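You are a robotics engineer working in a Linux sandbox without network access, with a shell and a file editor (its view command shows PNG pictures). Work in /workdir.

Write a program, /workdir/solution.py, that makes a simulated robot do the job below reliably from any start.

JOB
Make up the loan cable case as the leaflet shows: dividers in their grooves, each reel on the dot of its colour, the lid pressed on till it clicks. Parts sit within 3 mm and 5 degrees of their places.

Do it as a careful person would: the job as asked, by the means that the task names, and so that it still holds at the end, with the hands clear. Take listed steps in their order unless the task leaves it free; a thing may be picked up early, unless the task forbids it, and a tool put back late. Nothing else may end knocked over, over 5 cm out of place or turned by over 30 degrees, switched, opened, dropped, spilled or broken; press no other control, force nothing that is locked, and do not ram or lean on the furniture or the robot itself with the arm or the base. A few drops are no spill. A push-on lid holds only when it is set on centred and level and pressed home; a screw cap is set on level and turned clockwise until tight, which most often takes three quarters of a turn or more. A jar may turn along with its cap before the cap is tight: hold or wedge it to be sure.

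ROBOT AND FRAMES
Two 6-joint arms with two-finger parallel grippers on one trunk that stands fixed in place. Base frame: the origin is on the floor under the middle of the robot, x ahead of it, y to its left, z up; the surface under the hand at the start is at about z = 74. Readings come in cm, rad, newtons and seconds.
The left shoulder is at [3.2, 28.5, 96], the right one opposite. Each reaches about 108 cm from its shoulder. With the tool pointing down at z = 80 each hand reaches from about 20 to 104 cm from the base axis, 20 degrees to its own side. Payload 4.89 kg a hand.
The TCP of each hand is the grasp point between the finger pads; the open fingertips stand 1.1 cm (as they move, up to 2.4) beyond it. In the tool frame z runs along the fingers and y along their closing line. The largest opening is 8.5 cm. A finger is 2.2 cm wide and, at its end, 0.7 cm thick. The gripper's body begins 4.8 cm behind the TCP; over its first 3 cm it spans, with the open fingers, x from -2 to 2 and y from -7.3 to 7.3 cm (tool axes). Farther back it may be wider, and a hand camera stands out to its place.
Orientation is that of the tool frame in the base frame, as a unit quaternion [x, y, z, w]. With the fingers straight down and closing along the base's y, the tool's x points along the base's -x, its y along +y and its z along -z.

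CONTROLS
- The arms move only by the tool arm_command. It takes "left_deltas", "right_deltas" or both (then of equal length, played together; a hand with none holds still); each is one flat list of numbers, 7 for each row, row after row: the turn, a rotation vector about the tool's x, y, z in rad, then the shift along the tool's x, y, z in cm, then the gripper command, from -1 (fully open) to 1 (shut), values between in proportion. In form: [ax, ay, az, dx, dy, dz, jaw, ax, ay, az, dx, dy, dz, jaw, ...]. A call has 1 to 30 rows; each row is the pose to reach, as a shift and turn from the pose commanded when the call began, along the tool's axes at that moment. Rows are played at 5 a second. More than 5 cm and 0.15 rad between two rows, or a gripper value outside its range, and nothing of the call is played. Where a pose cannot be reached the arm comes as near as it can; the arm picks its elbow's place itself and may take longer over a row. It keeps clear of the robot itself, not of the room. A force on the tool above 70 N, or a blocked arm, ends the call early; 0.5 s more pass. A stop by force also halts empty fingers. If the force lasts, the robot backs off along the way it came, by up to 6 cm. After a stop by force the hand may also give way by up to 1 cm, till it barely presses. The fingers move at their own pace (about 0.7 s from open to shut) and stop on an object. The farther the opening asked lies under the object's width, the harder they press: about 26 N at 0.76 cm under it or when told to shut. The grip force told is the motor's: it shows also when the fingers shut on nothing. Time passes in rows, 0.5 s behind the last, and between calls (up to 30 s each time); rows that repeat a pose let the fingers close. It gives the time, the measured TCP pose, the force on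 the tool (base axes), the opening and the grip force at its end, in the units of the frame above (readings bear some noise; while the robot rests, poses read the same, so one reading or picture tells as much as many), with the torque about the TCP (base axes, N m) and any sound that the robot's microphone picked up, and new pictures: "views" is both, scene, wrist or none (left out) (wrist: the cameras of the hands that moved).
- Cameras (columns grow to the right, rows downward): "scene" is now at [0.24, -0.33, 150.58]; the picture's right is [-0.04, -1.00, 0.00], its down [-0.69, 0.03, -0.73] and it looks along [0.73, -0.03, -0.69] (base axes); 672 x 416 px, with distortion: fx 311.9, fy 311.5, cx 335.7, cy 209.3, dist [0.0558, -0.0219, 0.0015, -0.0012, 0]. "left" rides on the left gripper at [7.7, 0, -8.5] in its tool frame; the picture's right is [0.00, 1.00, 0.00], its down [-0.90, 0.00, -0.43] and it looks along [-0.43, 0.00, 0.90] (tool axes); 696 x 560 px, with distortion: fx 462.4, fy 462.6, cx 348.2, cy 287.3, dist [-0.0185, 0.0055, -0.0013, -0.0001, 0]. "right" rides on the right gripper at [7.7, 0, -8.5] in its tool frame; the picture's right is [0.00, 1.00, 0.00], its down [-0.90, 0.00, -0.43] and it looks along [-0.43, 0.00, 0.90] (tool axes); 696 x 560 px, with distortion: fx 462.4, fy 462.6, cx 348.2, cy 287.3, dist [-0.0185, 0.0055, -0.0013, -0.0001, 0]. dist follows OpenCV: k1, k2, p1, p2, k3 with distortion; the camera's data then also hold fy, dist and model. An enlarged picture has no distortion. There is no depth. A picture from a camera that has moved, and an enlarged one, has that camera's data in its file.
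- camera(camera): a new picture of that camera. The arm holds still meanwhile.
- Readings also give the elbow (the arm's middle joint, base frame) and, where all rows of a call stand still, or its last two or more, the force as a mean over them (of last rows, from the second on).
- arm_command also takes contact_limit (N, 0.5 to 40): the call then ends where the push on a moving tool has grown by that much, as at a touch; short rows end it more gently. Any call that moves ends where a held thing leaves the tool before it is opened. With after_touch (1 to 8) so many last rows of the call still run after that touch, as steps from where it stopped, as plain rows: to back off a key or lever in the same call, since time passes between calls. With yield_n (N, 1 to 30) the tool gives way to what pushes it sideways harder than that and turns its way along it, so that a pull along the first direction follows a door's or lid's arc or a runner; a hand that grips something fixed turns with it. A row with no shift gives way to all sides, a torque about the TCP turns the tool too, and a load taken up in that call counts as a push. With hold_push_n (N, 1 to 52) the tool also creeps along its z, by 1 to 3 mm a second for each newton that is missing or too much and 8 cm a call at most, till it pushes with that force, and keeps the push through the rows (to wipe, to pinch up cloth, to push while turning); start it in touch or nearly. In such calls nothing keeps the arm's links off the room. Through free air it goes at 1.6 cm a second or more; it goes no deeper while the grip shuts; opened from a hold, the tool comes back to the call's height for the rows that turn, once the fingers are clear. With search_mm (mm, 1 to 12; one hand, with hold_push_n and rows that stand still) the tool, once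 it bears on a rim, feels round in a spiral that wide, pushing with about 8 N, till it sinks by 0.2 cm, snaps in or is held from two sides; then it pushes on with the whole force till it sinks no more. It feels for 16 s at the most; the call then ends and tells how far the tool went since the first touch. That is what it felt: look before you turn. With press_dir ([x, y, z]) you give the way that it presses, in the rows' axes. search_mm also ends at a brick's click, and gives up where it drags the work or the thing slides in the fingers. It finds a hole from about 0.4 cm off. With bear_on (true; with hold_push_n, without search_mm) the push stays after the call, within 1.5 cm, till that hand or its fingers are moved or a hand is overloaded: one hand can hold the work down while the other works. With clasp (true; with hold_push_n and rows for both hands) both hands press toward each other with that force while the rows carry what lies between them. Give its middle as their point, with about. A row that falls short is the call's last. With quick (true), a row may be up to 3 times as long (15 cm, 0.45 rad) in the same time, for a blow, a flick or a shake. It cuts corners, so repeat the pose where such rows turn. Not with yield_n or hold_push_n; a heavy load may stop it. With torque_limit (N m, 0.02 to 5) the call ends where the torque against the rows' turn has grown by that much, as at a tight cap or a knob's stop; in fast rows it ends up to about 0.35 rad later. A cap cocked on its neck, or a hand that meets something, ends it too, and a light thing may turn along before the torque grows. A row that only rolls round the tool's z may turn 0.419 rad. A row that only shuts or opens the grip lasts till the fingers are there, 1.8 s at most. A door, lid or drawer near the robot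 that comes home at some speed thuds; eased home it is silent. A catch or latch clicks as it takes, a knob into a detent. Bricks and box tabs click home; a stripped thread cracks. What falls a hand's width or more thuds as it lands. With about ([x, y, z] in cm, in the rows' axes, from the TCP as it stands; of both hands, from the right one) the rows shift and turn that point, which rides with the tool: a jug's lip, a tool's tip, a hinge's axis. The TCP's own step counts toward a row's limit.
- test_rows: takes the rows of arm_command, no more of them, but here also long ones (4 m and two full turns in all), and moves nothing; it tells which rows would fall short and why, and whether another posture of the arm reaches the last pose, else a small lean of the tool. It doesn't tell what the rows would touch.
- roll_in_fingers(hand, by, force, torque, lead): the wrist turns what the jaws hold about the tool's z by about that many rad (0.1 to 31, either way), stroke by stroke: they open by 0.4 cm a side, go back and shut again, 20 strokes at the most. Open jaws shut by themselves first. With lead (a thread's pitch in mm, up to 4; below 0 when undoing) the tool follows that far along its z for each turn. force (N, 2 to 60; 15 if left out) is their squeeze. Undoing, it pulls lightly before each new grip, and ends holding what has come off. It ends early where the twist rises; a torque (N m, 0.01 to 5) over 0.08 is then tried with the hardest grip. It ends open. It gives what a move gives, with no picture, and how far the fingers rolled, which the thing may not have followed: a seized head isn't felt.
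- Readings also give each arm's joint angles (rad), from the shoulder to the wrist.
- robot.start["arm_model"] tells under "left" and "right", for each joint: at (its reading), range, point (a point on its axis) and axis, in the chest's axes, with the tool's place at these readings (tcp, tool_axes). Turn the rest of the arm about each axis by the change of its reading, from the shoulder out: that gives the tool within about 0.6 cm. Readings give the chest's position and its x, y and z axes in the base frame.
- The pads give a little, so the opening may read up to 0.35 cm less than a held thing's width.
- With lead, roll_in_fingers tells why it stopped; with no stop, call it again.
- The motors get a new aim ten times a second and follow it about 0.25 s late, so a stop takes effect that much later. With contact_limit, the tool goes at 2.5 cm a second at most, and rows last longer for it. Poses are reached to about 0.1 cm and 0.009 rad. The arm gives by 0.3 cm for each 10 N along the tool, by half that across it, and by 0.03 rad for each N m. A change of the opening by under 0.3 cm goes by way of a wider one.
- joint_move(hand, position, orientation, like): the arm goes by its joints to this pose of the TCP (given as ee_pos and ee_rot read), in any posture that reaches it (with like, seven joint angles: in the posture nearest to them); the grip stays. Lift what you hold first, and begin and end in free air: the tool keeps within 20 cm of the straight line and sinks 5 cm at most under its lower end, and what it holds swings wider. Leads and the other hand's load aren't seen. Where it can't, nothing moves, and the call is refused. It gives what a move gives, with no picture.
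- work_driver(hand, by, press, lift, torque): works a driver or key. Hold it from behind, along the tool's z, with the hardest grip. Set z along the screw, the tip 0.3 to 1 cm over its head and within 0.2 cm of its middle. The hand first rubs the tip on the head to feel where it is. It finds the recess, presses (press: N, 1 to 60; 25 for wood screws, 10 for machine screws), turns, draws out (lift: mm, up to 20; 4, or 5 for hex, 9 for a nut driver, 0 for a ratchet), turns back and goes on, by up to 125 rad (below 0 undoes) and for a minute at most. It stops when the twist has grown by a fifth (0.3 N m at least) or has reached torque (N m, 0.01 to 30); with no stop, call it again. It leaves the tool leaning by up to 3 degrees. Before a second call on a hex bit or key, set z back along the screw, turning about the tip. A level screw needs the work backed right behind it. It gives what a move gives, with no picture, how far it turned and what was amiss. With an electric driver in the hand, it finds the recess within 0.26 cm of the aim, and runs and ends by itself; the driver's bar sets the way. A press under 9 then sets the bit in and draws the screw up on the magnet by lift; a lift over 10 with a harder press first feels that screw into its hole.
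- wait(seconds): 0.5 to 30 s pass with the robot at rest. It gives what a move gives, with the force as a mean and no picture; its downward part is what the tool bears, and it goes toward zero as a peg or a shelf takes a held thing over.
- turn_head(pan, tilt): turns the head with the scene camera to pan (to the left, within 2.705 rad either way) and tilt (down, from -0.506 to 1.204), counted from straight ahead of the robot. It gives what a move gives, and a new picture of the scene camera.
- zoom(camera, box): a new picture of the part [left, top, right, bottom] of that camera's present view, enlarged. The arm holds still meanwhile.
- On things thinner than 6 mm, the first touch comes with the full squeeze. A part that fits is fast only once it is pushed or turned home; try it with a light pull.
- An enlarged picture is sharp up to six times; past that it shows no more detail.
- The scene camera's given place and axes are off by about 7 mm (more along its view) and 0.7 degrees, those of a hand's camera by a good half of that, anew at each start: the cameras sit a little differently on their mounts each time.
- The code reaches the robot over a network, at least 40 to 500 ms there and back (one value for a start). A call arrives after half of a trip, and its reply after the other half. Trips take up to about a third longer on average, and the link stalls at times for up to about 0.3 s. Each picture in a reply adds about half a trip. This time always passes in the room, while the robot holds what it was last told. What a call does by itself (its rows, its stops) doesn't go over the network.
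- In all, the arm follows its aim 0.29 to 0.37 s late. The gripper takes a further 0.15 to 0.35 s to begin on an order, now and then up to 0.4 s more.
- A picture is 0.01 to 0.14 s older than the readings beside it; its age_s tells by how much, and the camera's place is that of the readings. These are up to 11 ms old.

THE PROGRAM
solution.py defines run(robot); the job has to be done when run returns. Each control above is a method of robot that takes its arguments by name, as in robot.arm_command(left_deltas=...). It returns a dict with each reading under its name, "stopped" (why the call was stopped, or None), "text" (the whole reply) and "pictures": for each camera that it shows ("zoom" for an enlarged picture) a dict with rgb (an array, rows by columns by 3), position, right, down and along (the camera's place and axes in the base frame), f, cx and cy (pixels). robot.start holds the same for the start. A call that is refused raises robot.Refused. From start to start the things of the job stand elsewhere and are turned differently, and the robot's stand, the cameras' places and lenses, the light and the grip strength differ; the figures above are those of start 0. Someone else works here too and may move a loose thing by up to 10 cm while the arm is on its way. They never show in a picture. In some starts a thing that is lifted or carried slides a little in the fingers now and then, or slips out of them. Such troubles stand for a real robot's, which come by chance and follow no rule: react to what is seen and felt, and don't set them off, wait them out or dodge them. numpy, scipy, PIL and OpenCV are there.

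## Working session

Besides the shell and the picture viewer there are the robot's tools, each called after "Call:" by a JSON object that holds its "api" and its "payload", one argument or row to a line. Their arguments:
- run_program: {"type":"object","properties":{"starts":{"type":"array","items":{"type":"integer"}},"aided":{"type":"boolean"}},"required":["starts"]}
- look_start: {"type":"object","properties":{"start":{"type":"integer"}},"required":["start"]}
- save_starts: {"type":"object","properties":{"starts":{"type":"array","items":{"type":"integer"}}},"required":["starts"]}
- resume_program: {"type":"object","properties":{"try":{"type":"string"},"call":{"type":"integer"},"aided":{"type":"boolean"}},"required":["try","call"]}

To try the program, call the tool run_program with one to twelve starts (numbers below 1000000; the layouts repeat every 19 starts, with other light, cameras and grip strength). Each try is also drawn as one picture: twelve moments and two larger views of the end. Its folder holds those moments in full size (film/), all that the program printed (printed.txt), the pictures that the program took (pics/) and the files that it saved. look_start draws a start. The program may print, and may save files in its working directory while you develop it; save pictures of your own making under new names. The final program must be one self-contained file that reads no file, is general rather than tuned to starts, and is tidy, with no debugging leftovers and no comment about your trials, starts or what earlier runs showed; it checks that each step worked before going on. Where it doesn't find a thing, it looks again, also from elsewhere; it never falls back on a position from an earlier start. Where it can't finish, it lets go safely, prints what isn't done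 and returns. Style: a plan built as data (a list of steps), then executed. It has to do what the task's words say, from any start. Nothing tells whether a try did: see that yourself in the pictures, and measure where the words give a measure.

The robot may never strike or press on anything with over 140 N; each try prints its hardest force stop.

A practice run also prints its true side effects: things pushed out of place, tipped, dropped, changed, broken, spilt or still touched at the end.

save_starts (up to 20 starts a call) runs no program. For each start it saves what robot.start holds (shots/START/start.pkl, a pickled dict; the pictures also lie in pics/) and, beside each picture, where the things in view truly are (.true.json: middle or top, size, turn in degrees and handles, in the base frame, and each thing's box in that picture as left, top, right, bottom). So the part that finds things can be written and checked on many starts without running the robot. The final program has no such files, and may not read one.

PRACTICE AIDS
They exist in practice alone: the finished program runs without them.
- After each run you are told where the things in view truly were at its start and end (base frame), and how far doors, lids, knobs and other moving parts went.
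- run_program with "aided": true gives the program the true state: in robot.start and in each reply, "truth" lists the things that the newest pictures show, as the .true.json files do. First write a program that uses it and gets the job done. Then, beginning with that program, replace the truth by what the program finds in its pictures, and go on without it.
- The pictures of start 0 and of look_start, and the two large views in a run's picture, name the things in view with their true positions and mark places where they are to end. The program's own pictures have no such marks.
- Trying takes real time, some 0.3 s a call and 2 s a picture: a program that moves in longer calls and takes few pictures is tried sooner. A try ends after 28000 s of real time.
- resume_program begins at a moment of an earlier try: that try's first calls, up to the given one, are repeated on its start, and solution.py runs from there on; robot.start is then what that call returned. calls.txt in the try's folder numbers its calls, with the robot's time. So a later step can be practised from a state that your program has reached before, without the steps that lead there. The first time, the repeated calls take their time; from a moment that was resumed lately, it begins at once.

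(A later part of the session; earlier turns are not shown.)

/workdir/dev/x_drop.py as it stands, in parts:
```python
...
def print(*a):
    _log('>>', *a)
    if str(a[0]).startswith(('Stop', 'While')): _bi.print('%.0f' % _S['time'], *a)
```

Call:
{"api": "run_program", "payload": {
  "starts": [55,56,57,58,59,60,61,62,63,64,65,66],
  "aided": false
}}

```text
start 55: the program ran to its end; ended at 732 s after 378 calls; force stops 0; side effects: none; picture: runs/028_start55/film.png
truly, at the start (base frame, cm): loan cable case middle [80.2, -0.8, 75.8], turned -94.0 degrees; yellow cable reel middle [71.7, -31.4, 75.4], turned -142.0 degrees; green cable reel middle [81.5, -21.0, 75.4], turned -50.0 degrees; white cable reel middle [70.5, -20.2, 75.4], turned 54.0 degrees; blue cable reel middle [103.1, -28.9, 75.4], turned 114.0 degrees; orange cable reel middle [94.0, -18.8, 75.4], turned -160.0 degrees; red cable reel middle [82.8, -31.7, 75.4], turned -13.0 degrees; long divider middle [77.3, 22.0, 76.5], turned -77.0 degrees; short divider middle [68.5, 20.0, 76.5], turned -77.0 degrees; short divider middle [72.9, 21.0, 76.5], turned -77.0 degrees; clear case lid middle [91.7, 27.8, 75.3], turned -83.0 degrees; divider stand middle [72.9, 21.0, 75.0], turned -77.0 degrees
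truly, at the end (base frame, cm): loan cable case middle [80.0, -0.7, 75.8], turned -94.0 degrees; yellow cable reel middle [83.8, 5.7, 75.8], turned -94.0 degrees; green cable reel middle [83.4, -1.0, 75.8], turned -95.0 degrees; white cable reel middle [82.9, -7.5, 75.8], turned -93.0 degrees; blue cable reel middle [77.3, 6.2, 75.8], turned -94.0 degrees; orange cable reel middle [76.8, -0.3, 75.8], turned -94.0 degrees; red cable reel middle [76.2, -7.0, 75.8], turned -94.0 degrees; long divider middle [80.0, -0.7, 75.7], turned -94.0 degrees; short divider middle [80.3, 2.6, 75.7], turned -4.0 degrees; short divider middle [79.8, -4.0, 75.7], turned -4.0 degrees; clear case lid middle [80.0, -0.7, 78.2], turned -94.0 degrees; divider stand middle [73.0, 21.0, 75.0], turned -77.0 degrees
Done: find the case and the parts.
Done: put the long divider into its grooves.
Done: put the first short divider into its grooves.
Done: put the second short divider into its grooves.
Done: put the white reel on its dot.
Done: put the green reel on its dot.
Done: put the yellow reel on its dot.
Done: put the red reel on its dot.
Done: put the orange reel on its dot.
Done: put the blue reel on its dot.
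Done: check that the reels are still on their dots.
Done: press the lid on till it clicks.

start 56: the program ran to its end; ended at 771 s after 419 calls; force stops 0; side effects: none; picture: runs/028_start56/film.png
truly, at the start (base frame, cm): loan cable case middle [77.7, -1.4, 75.8], turned -93.0 degrees; yellow cable reel middle [70.8, -35.5, 75.4], turned -149.0 degrees; green cable reel middle [80.5, -18.1, 75.4], turned -83.0 degrees; white cable reel middle [69.7, -22.5, 75.4], turned 56.0 degrees; blue cable reel middle [94.3, -34.1, 75.4], turned 137.0 degrees; orange cable reel middle [92.7, -17.6, 75.4], turned -125.0 degrees; red cable reel middle [81.3, -29.1, 75.4], turned -64.0 degrees; long divider middle [75.8, 23.1, 76.5], turned -93.0 degrees; short divider middle [66.8, 23.6, 76.5], turned -93.0 degrees; short divider middle [71.3, 23.4, 76.5], turned -93.0 degrees; clear case lid middle [98.9, 22.8, 75.3], turned -71.0 degrees; divider stand middle [71.3, 23.4, 75.0], turned -93.0 degrees
truly, at the end (base frame, cm): loan cable case middle [77.8, -1.4, 75.8], turned -93.0 degrees; yellow cable reel middle [81.5, 5.1, 75.8], turned -94.0 degrees; green cable reel middle [81.2, -1.4, 75.8], turned -94.0 degrees; white cable reel middle [80.8, -8.2, 75.8], turned -93.0 degrees; blue cable reel middle [74.8, 5.5, 75.8], turned -94.0 degrees; orange cable reel middle [74.6, -1.1, 75.8], turned -94.0 degrees; red cable reel middle [74.2, -7.7, 75.8], turned -94.0 degrees; long divider middle [77.8, -1.4, 75.7], turned -93.0 degrees; short divider middle [78.0, 1.9, 75.7], turned -3.0 degrees; short divider middle [77.7, -4.7, 75.7], turned -3.0 degrees; clear case lid middle [77.8, -1.4, 78.2], turned -93.0 degrees; divider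 stand middle [71.5, 23.3, 75.0], turned -93.0 degrees
Done: find the case and the parts.
Done: put the long divider into its grooves.
Done: put the first short divider into its grooves.
Done: put the second short divider into its grooves.
Done: put the white reel on its dot.
Done: put the green reel on its dot.
Done: put the yellow reel on its dot.
Done: put the red reel on its dot.
Done: put the orange reel on its dot.
Done: put the blue reel on its dot.
Done: check that the reels are still on their dots.
Done: press the lid on till it clicks.

start 57: the program ran to its end; ended at 837 s after 423 calls; force stops 0; side effects: none; picture: runs/028_start57/film.png
truly, at the start (base frame, cm): loan cable case middle [84.4, -0.9, 75.8], turned -102.0 degrees; yellow cable reel middle [71.0, -36.0, 75.4], turned -165.0 degrees; green cable reel middle [81.5, -21.0, 75.4], turned -50.0 degrees; white cable reel middle [70.7, -20.1, 75.4], turned 60.0 degrees; blue cable reel middle [91.9, -32.5, 75.4], turned 148.0 degrees; orange cable reel middle [95.9, -20.4, 75.4], turned -127.0 degrees; red cable reel middle [80.1, -35.8, 75.4], turned -27.0 degrees; long divider middle [78.0, 23.9, 76.5], turned -65.0 degrees; short divider middle [69.8, 20.2, 76.5], turned -65.0 degrees; short divider middle [73.9, 22.0, 76.5], turned -65.0 degrees; clear case lid middle [93.0, 23.7, 75.3], turned -101.0 degrees; divider stand middle [73.9, 22.0, 75.0], turned -65.0 degrees
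truly, at the end (base frame, cm): loan cable case middle [84.2, -0.8, 75.8], turned -103.0 degrees; yellow cable reel middle [88.8, 5.0, 75.8], turned -104.0 degrees; green cable reel middle [87.4, -1.5, 75.8], turned -103.0 degrees; white cable reel middle [85.9, -8.0, 75.8], turned -103.0 degrees; blue cable reel middle [82.6, 6.5, 75.8], turned -104.0 degrees; orange cable reel middle [80.9, 0.0, 75.8], turned -104.0 degrees; red cable reel middle [79.3, -6.5, 75.8], turned -103.0 degrees; long divider middle [84.2, -0.8, 75.7], turned -103.0 degrees; short divider middle [84.9, 2.5, 75.7], turned -13.0 degrees; short divider middle [83.4, -4.0, 75.7], turned -13.0 degrees; clear case lid middle [84.2, -0.8, 78.2], turned -103.0 degrees; divider stand middle [74.0, 22.1, 75.0], turned -65.0 degrees
Done: find the case and the parts.
Done: put the long divider into its grooves.
Done: put the first short divider into its grooves.
Done: put the second short divider into its grooves.
Done: put the white reel on its dot.
Done: put the green reel on its dot.
Done: put the yellow reel on its dot.
Done: put the red reel on its dot.
Done: put the orange reel on its dot.
Done: put the blue reel on its dot.
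Done: check that the reels are still on their dots.
Done: press the lid on till it clicks.

start 58: the program ran to its end; ended at 686 s after 381 calls; force stops 0; side effects: none; picture: runs/028_start58/film.png
truly, at the start (base frame, cm): loan cable case middle [84.1, -0.8, 75.8], turned -105.0 degrees; yellow cable reel middle [68.7, -32.2, 75.4], turned -144.0 degrees; green cable reel middle [81.7, -18.8, 75.4], turned -40.0 degrees; white cable reel middle [71.7, -22.5, 75.4], turned 68.0 degrees; blue cable reel middle [94.7, -33.0, 75.4], turned 121.0 degrees; orange cable reel middle [93.0, -18.6, 75.4], turned -128.0 degrees; red cable reel middle [84.2, -29.4, 75.4], turned -48.0 degrees; long divider middle [79.7, 28.4, 76.5], turned -100.0 degrees; short divider middle [70.8, 29.9, 76.5], turned -100.0 degrees; short divider middle [75.3, 29.1, 76.5], turned -100.0 degrees; clear case lid middle [97.5, 23.3, 75.3], turned -90.0 degrees; divider stand middle [75.3, 29.1, 75.0], turned -100.0 degrees
truly, at the end (base frame, cm): loan cable case middle [84.2, -0.8, 75.8], turned -106.0 degrees; yellow cable reel middle [89.2, 4.7, 75.8], turned -107.0 degrees; green cable reel middle [87.3, -1.6, 75.8], turned -107.0 degrees; white cable reel middle [85.6, -8.0, 75.8], turned -105.0 degrees; blue cable reel middle [82.7, 6.5, 75.8], turned -105.0 degrees; orange cable reel middle [81.1, 0.1, 75.8], turned -106.0 degrees; red cable reel middle [79.3, -6.3, 75.8], turned -106.0 degrees; long divider middle [84.2, -0.8, 75.7], turned 74.0 degrees; short divider middle [85.0, 2.4, 75.7], turned 164.0 degrees; short divider middle [83.3, -4.0, 75.7], turned 164.0 degrees; clear case lid middle [84.2, -0.8, 78.2], turned -106.0 degrees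; divider stand middle [75.3, 29.1, 75.0], turned -100.0 degrees
Done: find the case and the parts.
Done: put the long divider into its grooves.
Done: put the first short divider into its grooves.
Done: put the second short divider into its grooves.
Done: put the white reel on its dot.
Done: put the green reel on its dot.
Done: put the yellow reel on its dot.
Done: put the red reel on its dot.
Done: put the orange reel on its dot.
Done: put the blue reel on its dot.
Done: check that the reels are still on their dots.
Done: press the lid on till it clicks.

start 59: the program ran to its end; ended at 744 s after 382 calls; force stops 0; side effects: none; picture: runs/028_start59/film.png
truly, at the start (base frame, cm): loan cable case middle [82.2, -0.8, 75.8], turned -81.0 degrees; yellow cable reel middle [69.6, -33.6, 75.4], turned -163.0 degrees; green cable reel middle [81.6, -20.3, 75.4], turned -53.0 degrees; white cable reel middle [70.3, -20.7, 75.4], turned 47.0 degrees; blue cable reel middle [102.2, -28.3, 75.4], turned 140.0 degrees; orange cable reel middle [90.8, -23.8, 75.4], turned -107.0 degrees; red cable reel middle [87.4, -32.7, 75.4], turned -12.0 degrees; long divider middle [77.7, 26.0, 76.5], turned -112.0 degrees; short divider middle [69.4, 29.3, 76.5], turned -112.0 degrees; short divider middle [73.5, 27.6, 76.5], turned -112.0 degrees; clear case lid middle [91.1, 25.1, 75.3], turned -92.0 degrees; divider stand middle [73.5, 27.6, 75.0], turned -112.0 degrees
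truly, at the end (base frame, cm): loan cable case middle [82.0, -0.7, 75.8], turned -81.0 degrees; yellow cable reel middle [84.3, 6.3, 75.8], turned -82.0 degrees; green cable reel middle [85.3, -0.3, 75.8], turned -82.0 degrees; white cable reel middle [86.3, -6.8, 75.8], turned -81.0 degrees; blue cable reel middle [77.7, 5.3, 75.8], turned -81.0 degrees; orange cable reel middle [78.8, -1.1, 75.8], turned -82.0 degrees; red cable reel middle [79.6, -7.8, 75.8], turned -81.0 degrees; long divider middle [82.0, -0.7, 75.7], turned 99.0 degrees; short divider middle [81.5, 2.6, 75.7], turned -172.0 degrees; short divider middle [82.5, -4.0, 75.7], turned 9.0 degrees; clear case lid middle [82.0, -0.7, 78.2], turned -81.0 degrees; divider stand middle [73.8, 27.6, 75.0], turned -112.0 degrees
Done: find the case and the parts.
Done: put the long divider into its grooves.
Done: put the first short divider into its grooves.
Done: put the second short divider into its grooves.
Done: put the white reel on its dot.
Done: put the green reel on its dot.
Done: put the yellow reel on its dot.
Done: put the red reel on its dot.
Done: put the orange reel on its dot.
Done: put the blue reel on its dot.
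Done: check that the reels are still on their dots.
Done: press the lid on till it clicks.

start 60: the program ran to its end; ended at 706 s after 369 calls; force stops 0; side effects: none; picture: runs/028_start60/film.png
truly, at the start (base frame, cm): loan cable case middle [80.0, -0.8, 75.8], turned -109.0 degrees; yellow cable reel middle [68.9, -30.7, 75.4], turned -127.0 degrees; green cable reel middle [81.6, -20.3, 75.4], turned -54.0 degrees; white cable reel middle [71.2, -19.3, 75.4], turned 49.0 degrees; blue cable reel middle [91.5, -33.5, 75.4], turned 136.0 degrees; orange cable reel middle [91.3, -23.7, 75.4], turned -152.0 degrees; red cable reel middle [79.9, -35.6, 75.4], turned -48.0 degrees; long divider middle [75.6, 23.5, 76.5], turned -91.0 degrees; short divider middle [66.6, 23.6, 76.5], turned -91.0 degrees; short divider middle [71.1, 23.6, 76.5], turned -91.0 degrees; clear case lid middle [91.4, 29.4, 75.3], turned -127.0 degrees; divider stand middle [71.1, 23.6, 75.0], turned -91.0 degrees
truly, at the end (base frame, cm): loan cable case middle [79.8, -1.0, 75.8], turned -109.0 degrees; yellow cable reel middle [85.2, 4.2, 75.8], turned -109.0 degrees; green cable reel middle [83.0, -2.1, 75.8], turned -109.0 degrees; white cable reel middle [81.0, -8.4, 75.8], turned -109.0 degrees; blue cable reel middle [78.9, 6.4, 75.8], turned -110.0 degrees; orange cable reel middle [76.8, 0.1, 75.8], turned -109.0 degrees; red cable reel middle [74.5, -6.1, 75.8], turned -108.0 degrees; long divider middle [79.8, -1.0, 75.7], turned -109.0 degrees; short divider middle [80.9, 2.2, 75.7], turned -19.0 degrees; short divider middle [78.7, -4.1, 75.7], turned -19.0 degrees; clear case lid middle [79.8, -1.0, 78.2], turned -108.0 degrees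; divider stand middle [71.1, 23.6, 75.0], turned -91.0 degrees
Done: find the case and the parts.
Done: put the long divider into its grooves.
Done: put the first short divider into its grooves.
Done: put the second short divider into its grooves.
Done: put the white reel on its dot.
Done: put the green reel on its dot.
Done: put the yellow reel on its dot.
Done: put the red reel on its dot.
Done: put the orange reel on its dot.
Done: put the blue reel on its dot.
Done: check that the reels are still on their dots.
Done: press the lid on till it clicks.

start 61: the program ran to its end; ended at 858 s after 416 calls; force stops 0; side effects: none; picture: runs/028_start61/film.png
truly, at the start (base frame, cm): loan cable case middle [80.7, 2.5, 75.8], turned -81.0 degrees; yellow cable reel middle [71.2, -34.7, 75.4], turned -161.0 degrees; green cable reel middle [81.4, -19.1, 75.4], turned -49.0 degrees; white cable reel middle [69.1, -21.9, 75.4], turned 67.0 degrees; blue cable reel middle [91.5, -31.0, 75.4], turned 133.0 degrees; orange cable reel middle [92.4, -16.4, 75.4], turned -154.0 degrees; red cable reel middle [80.8, -34.9, 75.4], turned -39.0 degrees; long divider middle [77.5, 29.3, 76.5], turned -102.0 degrees; short divider middle [68.7, 31.1, 76.5], turned -102.0 degrees; short divider middle [73.1, 30.2, 76.5], turned -102.0 degrees; clear case lid middle [98.5, 27.5, 75.3], turned -80.0 degrees; divider stand middle [73.1, 30.2, 75.0], turned -102.0 degrees
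truly, at the end (base frame, cm): loan cable case middle [80.6, 2.5, 75.8], turned -81.0 degrees; yellow cable reel middle [82.8, 9.6, 75.8], turned -83.0 degrees; green cable reel middle [83.9, 2.9, 75.8], turned -81.0 degrees; white cable reel middle [84.9, -3.6, 75.8], turned -82.0 degrees; blue cable reel middle [76.2, 8.6, 75.8], turned -82.0 degrees; orange cable reel middle [77.3, 2.0, 75.8], turned -82.0 degrees; red cable reel middle [78.4, -4.5, 75.8], turned -81.0 degrees; long divider middle [80.6, 2.5, 75.7], turned 99.0 degrees; short divider middle [80.1, 5.8, 75.7], turned -171.0 degrees; short divider middle [81.1, -0.8, 75.7], turned -171.0 degrees; clear case lid middle [80.6, 2.5, 78.2], turned -81.0 degrees; divider stand middle [73.2, 30.2, 75.0], turned -101.0 degrees
Done: find the case and the parts.
Done: put the long divider into its grooves.
Done: put the first short divider into its grooves.
Done: put the second short divider into its grooves.
Done: put the white reel on its dot.
Done: put the green reel on its dot.
Done: put the yellow reel on its dot.
Done: put the red reel on its dot.
Done: put the orange reel on its dot.
Done: put the blue reel on its dot.
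Done: check that the reels are still on their dots.
Trying again: the left arm stopped short: stopped in row 2 (left hand): the held thing left the tool; the commanded pose is now the measured one.
Done: press the lid on till it clicks.

start 62: the program ran to its end; ended at 710 s after 414 calls; force stops 0; side effects: none; picture: runs/028_start62/film.png
truly, at the start (base frame, cm): loan cable case middle [83.9, -0.5, 75.8], turned -64.0 degrees; yellow cable reel middle [70.9, -31.2, 75.4], turned -142.0 degrees; green cable reel middle [81.8, -18.3, 75.4], turned -61.0 degrees; white cable reel middle [68.7, -19.6, 75.4], turned 66.0 degrees; blue cable reel middle [95.5, -33.2, 75.4], turned 127.0 degrees; orange cable reel middle [96.5, -17.6, 75.4], turned -93.0 degrees; red cable reel middle [83.9, -32.6, 75.4], turned -47.0 degrees; long divider middle [76.5, 24.7, 76.5], turned -84.0 degrees; short divider middle [67.5, 23.8, 76.5], turned -84.0 degrees; short divider middle [72.0, 24.2, 76.5], turned -84.0 degrees; clear case lid middle [90.1, 25.9, 75.3], turned -101.0 degrees; divider stand middle [72.0, 24.2, 75.0], turned -84.0 degrees
truly, at the end (base frame, cm): loan cable case middle [84.0, -0.4, 75.8], turned -64.0 degrees; yellow cable reel middle [84.0, 7.0, 75.8], turned -66.0 degrees; green cable reel middle [86.9, 1.0, 75.8], turned -65.0 degrees; white cable reel middle [89.9, -5.0, 75.8], turned -65.0 degrees; blue cable reel middle [78.2, 4.1, 75.8], turned -62.0 degrees; orange cable reel middle [81.1, -1.9, 75.8], turned -65.0 degrees; red cable reel middle [83.9, -7.9, 75.8], turned -64.0 degrees; long divider middle [84.0, -0.4, 75.7], turned -64.0 degrees; short divider middle [82.6, 2.5, 75.7], turned 26.0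 degrees; short divider middle [85.5, -3.5, 75.7], turned -154.0 degrees; clear case lid middle [84.0, -0.4, 78.2], turned -64.0 degrees; divider stand middle [71.9, 24.2, 75.0], turned -83.0 degrees
Done: find the case and the parts.
Done: put the long divider into its grooves.
Done: put the first short divider into its grooves.
Done: put the second short divider into its grooves.
Done: put the white reel on its dot.
Done: put the green reel on its dot.
Done: put the yellow reel on its dot.
Done: put the red reel on its dot.
Done: put the orange reel on its dot.
Done: put the blue reel on its dot.
Done: check that the reels are still on their dots.
Done: press the lid on till it clicks.

start 63: the program ran to its end; ended at 788 s after 372 calls; force stops 0; side effects: none; picture: runs/028_start63/film.png
truly, at the start (base frame, cm): loan cable case middle [86.0, -1.0, 75.8], turned -118.0 degrees; yellow cable reel middle [71.3, -34.7, 75.4], turned -121.0 degrees; green cable reel middle [81.5, -21.0, 75.4], turned -50.0 degrees; white cable reel middle [70.6, -24.6, 75.4], turned 75.0 degrees; blue cable reel middle [101.8, -27.6, 75.4], turned 145.0 degrees; orange cable reel middle [91.2, -24.2, 75.4], turned -140.0 degrees; red cable reel middle [84.8, -34.3, 75.4], turned -22.0 degrees; long divider middle [77.6, 24.8, 76.5], turned -64.0 degrees; short divider middle [69.5, 20.9, 76.5], turned -64.0 degrees; short divider middle [73.5, 22.9, 76.5], turned -64.0 degrees; clear case lid middle [93.8, 23.6, 75.3], turned -94.0 degrees
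truly, at the end (base frame, cm): loan cable case middle [86.1, -1.0, 75.8], turned -119.0 degrees; yellow cable reel middle [92.1, 3.2, 75.8], turned -119.0 degrees; green cable reel middle [89.1, -2.5, 75.8], turned -120.0 degrees; white cable reel middle [85.8, -8.4, 75.8], turned -118.0 degrees; blue cable reel middle [86.4, 6.5, 75.8], turned -119.0 degrees; orange cable reel middle [83.2, 0.7, 75.8], turned -119.0 degrees; red cable reel middle [80.1, -5.2, 75.8], turned -119.0 degrees; long divider middle [86.1, -1.0, 75.7], turned 61.0 degrees; short divider middle [87.8, 1.9, 75.7], turned -29.0 degrees; short divider middle [84.5, -3.9, 75.7], turned -29.0 degrees; clear case lid middle [86.1, -1.0, 78.2], turned -118.0 degrees; divider stand middle [73.5, 22.9, 75.0], turned -64.0 degrees
Done: find the case and the parts.
Done: put the long divider into its grooves.
Done: put the first short divider into its grooves.
Done: put the second short divider into its grooves.
Done: put the white reel on its dot.
Done: put the green reel on its dot.
Done: put the yellow reel on its dot.
Done: put the red reel on its dot.
Done: put the orange reel on its dot.
Done: put the blue reel on its dot.
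Done: check that the reels are still on their dots.
Done: press the lid on till it clicks.

start 64: the program ran to its end; ended at 782 s after 377 calls; force stops 0; side effects: none; picture: runs/028_start64/film.png
truly, at the start (base frame, cm): loan cable case middle [81.6, 1.2, 75.8], turned -97.0 degrees; yellow cable reel middle [68.8, -32.9, 75.4], turned -137.0 degrees; green cable reel middle [81.8, -20.3, 75.4], turned -56.0 degrees; white cable reel middle [69.0, -18.3, 75.4], turned 33.0 degrees; blue cable reel middle [93.3, -33.7, 75.4], turned 140.0 degrees; orange cable reel middle [92.0, -18.1, 75.4], turned -123.0 degrees; red cable reel middle [79.3, -29.8, 75.4], turned -26.0 degrees; long divider middle [80.4, 28.5, 76.5], turned -98.0 degrees; short divider middle [71.5, 29.8, 76.5], turned -98.0 degrees; short divider middle [75.9, 29.1, 76.5], turned -98.0 degrees; clear case lid middle [94.1, 25.6, 75.3], turned -95.0 degrees; divider stand middle [75.9, 29.1, 75.0], turned -98.0 degrees
truly, at the end (base frame, cm): loan cable case middle [81.6, 0.9, 75.8], turned -98.0 degrees; yellow cable reel middle [85.8, 7.0, 75.8], turned -98.0 degrees; green cable reel middle [84.9, 0.4, 75.8], turned -97.0 degrees; white cable reel middle [84.0, -6.1, 75.8], turned -98.0 degrees; blue cable reel middle [79.3, 7.9, 75.8], turned -99.0 degrees; orange cable reel middle [78.4, 1.3, 75.8], turned -98.0 degrees; red cable reel middle [77.4, -5.2, 75.8], turned -99.0 degrees; long divider middle [81.6, 0.9, 75.7], turned 82.0 degrees; short divider middle [82.1, 4.2, 75.7], turned 172.0 degrees; short divider middle [81.2, -2.4, 75.7], turned 172.0 degrees; clear case lid middle [81.6, 0.9, 78.2], turned -98.0 degrees; divider stand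 middle [76.2, 29.1, 75.0], turned -99.0 degrees
Done: find the case and the parts.
Done: put the long divider into its grooves.
Done: put the first short divider into its grooves.
Done: put the second short divider into its grooves.
Done: put the white reel on its dot.
Done: put the green reel on its dot.
Done: put the yellow reel on its dot.
Done: put the red reel on its dot.
Done: put the orange reel on its dot.
Done: put the blue reel on its dot.
Done: check that the reels are still on their dots.
Done: press the lid on till it clicks.

start 65: the program ran to its end; ended at 771 s after 433 calls; force stops 0; side effects: none; picture: runs/028_start65/film.png
truly, at the start (base frame, cm): loan cable case middle [79.4, -1.7, 75.8], turned -127.0 degrees; yellow cable reel middle [71.8, -34.7, 75.4], turned -135.0 degrees; green cable reel middle [81.5, -21.0, 75.4], turned -50.0 degrees; white cable reel middle [71.2, -22.8, 75.4], turned 28.0 degrees; blue cable reel middle [103.1, -24.7, 75.4], turned 137.0 degrees; orange cable reel middle [92.1, -24.5, 75.4], turned -134.0 degrees; red cable reel middle [81.8, -31.8, 75.4], turned -23.0 degrees; long divider middle [76.8, 29.9, 76.5], turned -93.0 degrees; short divider middle [67.8, 30.3, 76.5], turned -93.0 degrees; short divider middle [72.3, 30.1, 76.5], turned -93.0 degrees; clear case lid middle [89.3, 31.3, 75.3], turned -96.0 degrees; divider stand middle [72.3, 30.1, 75.0], turned -93.0 degrees
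truly, at the end (base frame, cm): loan cable case middle [79.5, -1.4, 75.8], turned -127.0 degrees; yellow cable reel middle [86.2, 2.0, 75.8], turned -127.0 degrees; green cable reel middle [82.1, -3.4, 75.8], turned -128.0 degrees; white cable reel middle [78.3, -8.7, 75.8], turned -127.0 degrees; blue cable reel middle [80.9, 6.0, 75.8], turned -127.0 degrees; orange cable reel middle [76.9, 0.6, 75.8], turned -129.0 degrees; red cable reel middle [72.7, -4.6, 75.8], turned -127.0 degrees; long divider middle [79.5, -1.3, 75.7], turned -127.0 degrees; short divider middle [81.5, 1.3, 75.7], turned 143.0 degrees; short divider middle [77.5, -4.0, 75.7], turned 143.0 degrees; clear case lid middle [79.5, -1.4, 78.2], turned -127.0 degrees; divider stand middle [72.4, 30.1, 75.0], turned -93.0 degrees
Done: find the case and the parts.
Done: put the long divider into its grooves.
Done: put the first short divider into its grooves.
Done: put the second short divider into its grooves.
Done: put the white reel on its dot.
Trying again: the green reel is no longer where it was.
Done: put the green reel on its dot.
Done: put the yellow reel on its dot.
Done: put the red reel on its dot.
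Done: put the orange reel on its dot.
Done: put the blue reel on its dot.
Done: check that the reels are still on their dots.
Done: press the lid on till it clicks.

start 66: the program ran to its end; ended at 816 s after 406 calls; force stops 0; side effects: none; picture: runs/028_start66/film.png
truly, at the start (base frame, cm): loan cable case middle [77.0, -0.5, 75.8], turned -89.0 degrees; yellow cable reel middle [68.4, -33.1, 75.4], turned -158.0 degrees; green cable reel middle [81.3, -21.2, 75.4], turned -26.0 degrees; white cable reel middle [69.4, -18.5, 75.4], turned 71.0 degrees; blue cable reel middle [98.1, -31.9, 75.4], turned 129.0 degrees; orange cable reel middle [92.9, -16.8, 75.4], turned -136.0 degrees; red cable reel middle [82.7, -32.3, 75.4], turned -63.0 degrees; long divider middle [78.5, 23.4, 76.5], turned -114.0 degrees; short divider middle [70.2, 27.1, 76.5], turned -114.0 degrees; short divider middle [74.4, 25.2, 76.5], turned -114.0 degrees; clear case lid middle [93.1, 22.3, 75.3], turned -95.0 degrees; divider stand middle [74.4, 25.2, 75.0], turned -114.0 degrees
truly, at the end (base frame, cm): loan cable case middle [77.0, -0.4, 75.8], turned -89.0 degrees; yellow cable reel middle [80.2, 6.3, 75.8], turned -89.0 degrees; green cable reel middle [80.3, -0.5, 75.8], turned -90.0 degrees; white cable reel middle [80.5, -7.0, 75.8], turned -92.0 degrees; blue cable reel middle [73.7, 6.2, 75.8], turned -91.0 degrees; orange cable reel middle [73.6, -0.4, 75.8], turned -90.0 degrees; red cable reel middle [73.8, -7.1, 75.8], turned -89.0 degrees; long divider middle [77.0, -0.4, 75.7], turned 91.0 degrees; short divider middle [77.0, 2.9, 75.7], turned -179.0 degrees; short divider middle [77.0, -3.7, 75.7], turned -179.0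 degrees; clear case lid middle [77.0, -0.4, 78.2], turned -89.0 degrees; divider stand middle [74.4, 25.2, 75.0], turned -114.0 degrees
Done: find the case and the parts.
Done: put the long divider into its grooves.
Done: put the first short divider into its grooves.
Done: put the second short divider into its grooves.
Done: put the white reel on its dot.
Done: put the green reel on its dot.
Done: put the yellow reel on its dot.
Done: put the red reel on its dot.
Done: put the orange reel on its dot.
Done: put the blue reel on its dot.
Done: check that the reels are still on their dots.
Done: press the lid on till it clicks.
```

```bash
cd /workdir/runs; ls 028_start55; cat 028_start55/printed.txt | head -5; tail -5 028_start55/calls.txt | cut -c1-200; grep -il "snap\|click" 028_start55/* 2>/dev/null
```

```text
calls.txt
film
film.png
pics
printed.txt
solution.py
Done: find the case and the parts.
Done: put the long divider into its grooves.
Done: put the first short divider into its grooves.
Done: put the second short divider into its grooves.
Done: put the white reel on its dot.
374 720.0 s arm_command
375 721.9 s arm_command
376 723.4 s arm_command
377 727.0 s arm_command
378 731.5 s arm_command
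028_start55/printed.txt
028_start55/solution.py
```

View /workdir/runs/028_start61/film.png

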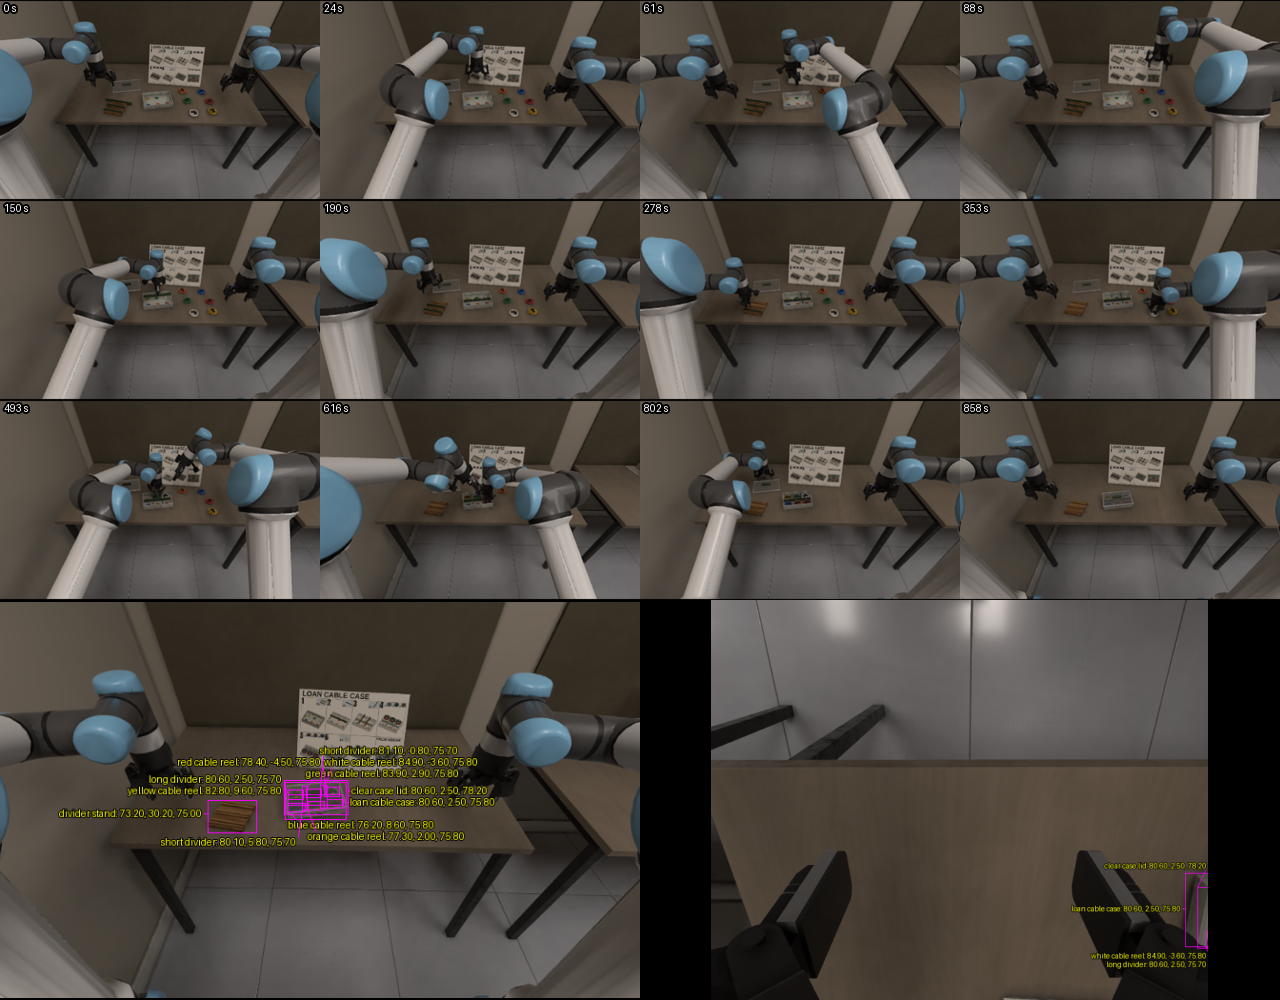

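View /workdir/start0/pics/000_scene.png

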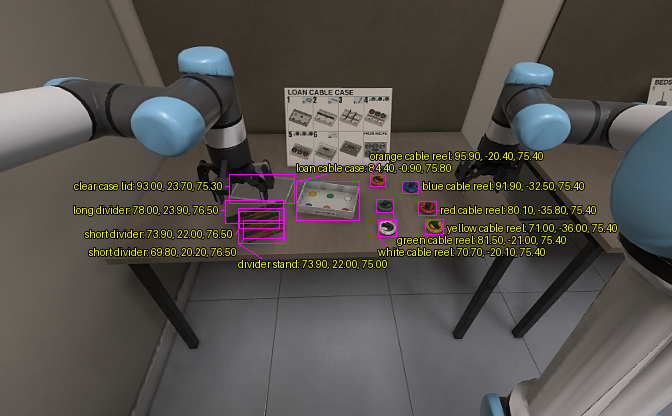

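```bash
cd /workdir/dev; cat > verify.py <<'E'
# rows: start | case | yellow green white blue orange red | long short short | lid   (x y yaw each)
import sys,numpy as np
P=6.66; seats=[(-P,P/2),(0,P/2),(P,P/2),(-P,-P/2),(0,-P/2),(P,-P/2)]
w=lambda a,m=360:(a+m/2)%m-m/2
for l in sys.stdin:
    v=np.array(l.split(),float); s=int(v[0]); v=v[1:].reshape(11,3); c=v[0]; a=np.radians(c[2])
    q=(v[1:,:2]-c[:2])@np.array([[np.cos(a),-np.sin(a)],[np.sin(a),np.cos(a)]])
    r=np.linalg.norm(q[:6]-seats,axis=1); d=[np.linalg.norm(q[6])]+[np.hypot(abs(p[0])-P/2,p[1]) for p in q[7:9]]
    print(s,'reels mm',(10*r).round(1),'deg',abs(w(v[1:7,2]-c[2])).max(),'| dividers mm',(10*np.array(d)).round(1),'deg',max(abs(w(v[7,2]-c[2],180)),*abs(w(v[8:10,2]-c[2]-90,180))),'both grooves',q[7,0]*q[8,0]<0,'| lid mm %.1f deg %.0f'%(10*np.linalg.norm(q[9]),abs(w(v[10,2]-c[2],180))))
E
python verify.py <<'E'
55 80.0 -0.7 -94 83.8 5.7 -94 83.4 -1.0 -95 82.9 -7.5 -93 77.3 6.2 -94 76.8 -0.3 -94 76.2 -7.0 -94 80.0 -0.7 -94 80.3 2.6 -4 79.8 -4.0 -4 80.0 -0.7 -94
56 77.8 -1.4 -93 81.5 5.1 -94 81.2 -1.4 -94 80.8 -8.2 -93 74.8 5.5 -94 74.6 -1.1 -94 74.2 -7.7 -94 77.8 -1.4 -93 78.0 1.9 -3 77.7 -4.7 -3 77.8 -1.4 -93
57 84.2 -0.8 -103 88.8 5.0 -104 87.4 -1.5 -103 85.9 -8.0 -103 82.6 6.5 -104 80.9 0.0 -104 79.3 -6.5 -103 84.2 -0.8 -103 84.9 2.5 -13 83.4 -4.0 -13 84.2 -0.8 -103
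58 84.2 -0.8 -106 89.2 4.7 -107 87.3 -1.6 -107 85.6 -8.0 -105 82.7 6.5 -105 81.1 0.1 -106 79.3 -6.3 -106 84.2 -0.8 74 85.0 2.4 164 83.3 -4.0 164 84.2 -0.8 -106
59 82.0 -0.7 -81 84.3 6.3 -82 85.3 -0.3 -82 86.3 -6.8 -81 77.7 5.3 -81 78.8 -1.1 -82 79.6 -7.8 -81 82.0 -0.7 99 81.5 2.6 -172 82.5 -4.0 9 82.0 -0.7 -81
60 79.8 -1.0 -109 85.2 4.2 -109 83.0 -2.1 -109 81.0 -8.4 -109 78.9 6.4 -110 76.8 0.1 -109 74.5 -6.1 -108 79.8 -1.0 -109 80.9 2.2 -19 78.7 -4.1 -19 79.8 -1.0 -108
61 80.6 2.5 -81 82.8 9.6 -83 83.9 2.9 -81 84.9 -3.6 -82 76.2 8.6 -82 77.3 2.0 -82 78.4 -4.5 -81 80.6 2.5 99 80.1 5.8 -171 81.1 -0.8 -171 80.6 2.5 -81
62 84.0 -0.4 -64 84.0 7.0 -66 86.9 1.0 -65 89.9 -5.0 -65 78.2 4.1 -62 81.1 -1.9 -65 83.9 -7.9 -64 84.0 -0.4 -64 82.6 2.5 26 85.5 -3.5 -154 84.0 -0.4 -64
63 86.1 -1.0 -119 92.1 3.2 -119 89.1 -2.5 -120 85.8 -8.4 -118 86.4 6.5 -119 83.2 0.7 -119 80.1 -5.2 -119 86.1 -1.0 61 87.8 1.9 -29 84.5 -3.9 -29 86.1 -1.0 -118
64 81.6 0.9 -98 85.8 7.0 -98 84.9 0.4 -97 84.0 -6.1 -98 79.3 7.9 -99 78.4 1.3 -98 77.4 -5.2 -99 81.6 0.9 82 82.1 4.2 172 81.2 -2.4 172 81.6 0.9 -98
65 79.5 -1.4 -127 86.2 2.0 -127 82.1 -3.4 -128 78.3 -8.7 -127 80.9 6.0 -127 76.9 0.6 -129 72.7 -4.6 -127 79.5 -1.3 -127 81.5 1.3 143 77.5 -4.0 143 79.5 -1.4 -127
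66 77.0 -0.4 -89 80.2 6.3 -89 80.3 -0.5 -90 80.5 -7.0 -92 73.7 6.2 -91 73.6 -0.4 -90 73.8 -7.1 -89 77.0 -0.4 91 77.0 2.9 -179 77.0 -3.7 -179 77.0 -0.4 -89
E
cat > /tmp/m.py <<'E'
import cv2,glob,os,numpy as np,sys
ims=[]
for d in sorted(glob.glob('/workdir/runs/'+sys.argv[1])):
    fs=sorted(glob.glob(d+'/pics/*.png'),key=lambda f:(int(os.path.basename(f).split('_')[0]),os.path.getmtime(f)))
    print(d[-11:],len(fs),[os.path.basename(f) for f in fs[-9:]])
E
python /tmp/m.py '028_start5[56]'
```

```text
55 reels mm [0.2 1.  0.9 1.6 2.1 1.1] deg 1.0 | dividers mm [0.  0.7 0.4] deg 0.0 both grooves True | lid mm 0.0 deg 0
56 reels mm [0.3 1.9 0.3 0.8 1.8 1.9] deg 1.0 | dividers mm [0.  0.4 0.8] deg 0.0 both grooves True | lid mm 0.0 deg 0
57 reels mm [1.5 0.7 0.6 1.6 0.8 1.6] deg 1.0 | dividers mm [0.  0.7 0.7] deg 0.0 both grooves True | lid mm 0.0 deg 0
58 reels mm [0.4 1.6 1.2 1.4 1.  1.4] deg 1.0 | dividers mm [0.  1.2 0.2] deg 0.0 both grooves True | lid mm 0.0 deg 0
59 reels mm [1.1 1.2 0.5 0.6 1.5 1.5] deg 1.0 | dividers mm [0.  0.2 0.2] deg 1.0 both grooves True | lid mm 0.0 deg 0
60 reels mm [0.8 0.5 2.2 0.8 1.5 1.1] deg 1.0 | dividers mm [0.  0.5 0.5] deg 0.0 both grooves True | lid mm 0.0 deg 1
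61 reels mm [0.5 1.2 0.5 0.8 0.2 1.1] deg 2.0 | dividers mm [0.  0.2 0.2] deg 0.0 both grooves True | lid mm 0.0 deg 0
62 reels mm [0.9 1.1 0.7 1.2 1.  0.6] deg 2.0 | dividers mm [0.  1.1 1.1] deg 0.0 both grooves True | lid mm 0.0 deg 0
63 reels mm [1.4 1.4 0.4 0.6 0.9 1.4] deg 1.0 | dividers mm [0.  0.9 0.2] deg 0.0 both grooves True | lid mm 0.0 deg 1
64 reels mm [0.4 0.4 0.7 0.9 1.2 0.4] deg 1.0 | dividers mm [0.  0.4 0.6] deg 0.0 both grooves True | lid mm 0.0 deg 0
65 reels mm [0.9 0.6 1.5 0.9 0.6 1.8] deg 2.0 | dividers mm [1.  0.4 0.6] deg 0.0 both grooves True | lid mm 0.0 deg 0
66 reels mm [0.2 1.6 0.5 1.5 0.9 0.2] deg 3.0 | dividers mm [0.  0.7 0.7] deg 0.0 both grooves True | lid mm 0.0 deg 0
028_start55 102 ['382_right.png', '383_left.png', '387_right.png', '390_right.png', '395_left.png', '398_left.png', '401_left.png', '409_left.png', '410_right.png']
028_start56 114 ['423_right.png', '426_right.png', '429_right.png', '433_right.png', '437_left.png', '440_left.png', '443_left.png', '451_left.png', '452_right.png']
```

```bash
cat > /tmp/m.py <<'E'
import cv2,glob,os,numpy as np,sys,json
ims=[]
for d in sorted(glob.glob('/workdir/runs/'+sys.argv[1])):
    fs=sorted(glob.glob(d+'/pics/*.png'),key=lambda f:(int(os.path.basename(f).split('_')[0]),os.path.getmtime(f)))
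    fs=[f for f in fs if not os.path.basename(f).startswith('000')]
    k=-6 if '61' not in d[-2:] else -9
    for f in (fs[3],fs[k]):
        im=cv2.imread(f).astype(np.float32); im=np.clip(im*120/np.median(im),0,255).astype(np.uint8)
        im=cv2.resize(im[40:440,100:600],(300,240),interpolation=cv2.INTER_AREA); cv2.putText(im,d[-7:],(3,14),0,.5,(0,255,255),1); ims.append(im)
cv2.imwrite('/workdir/pics/d.png',np.vstack([np.hstack(ims[i:i+6]) for i in range(0,len(ims),6)]))
E
python /tmp/m.py '028_*'
```

```text
(no output)
```

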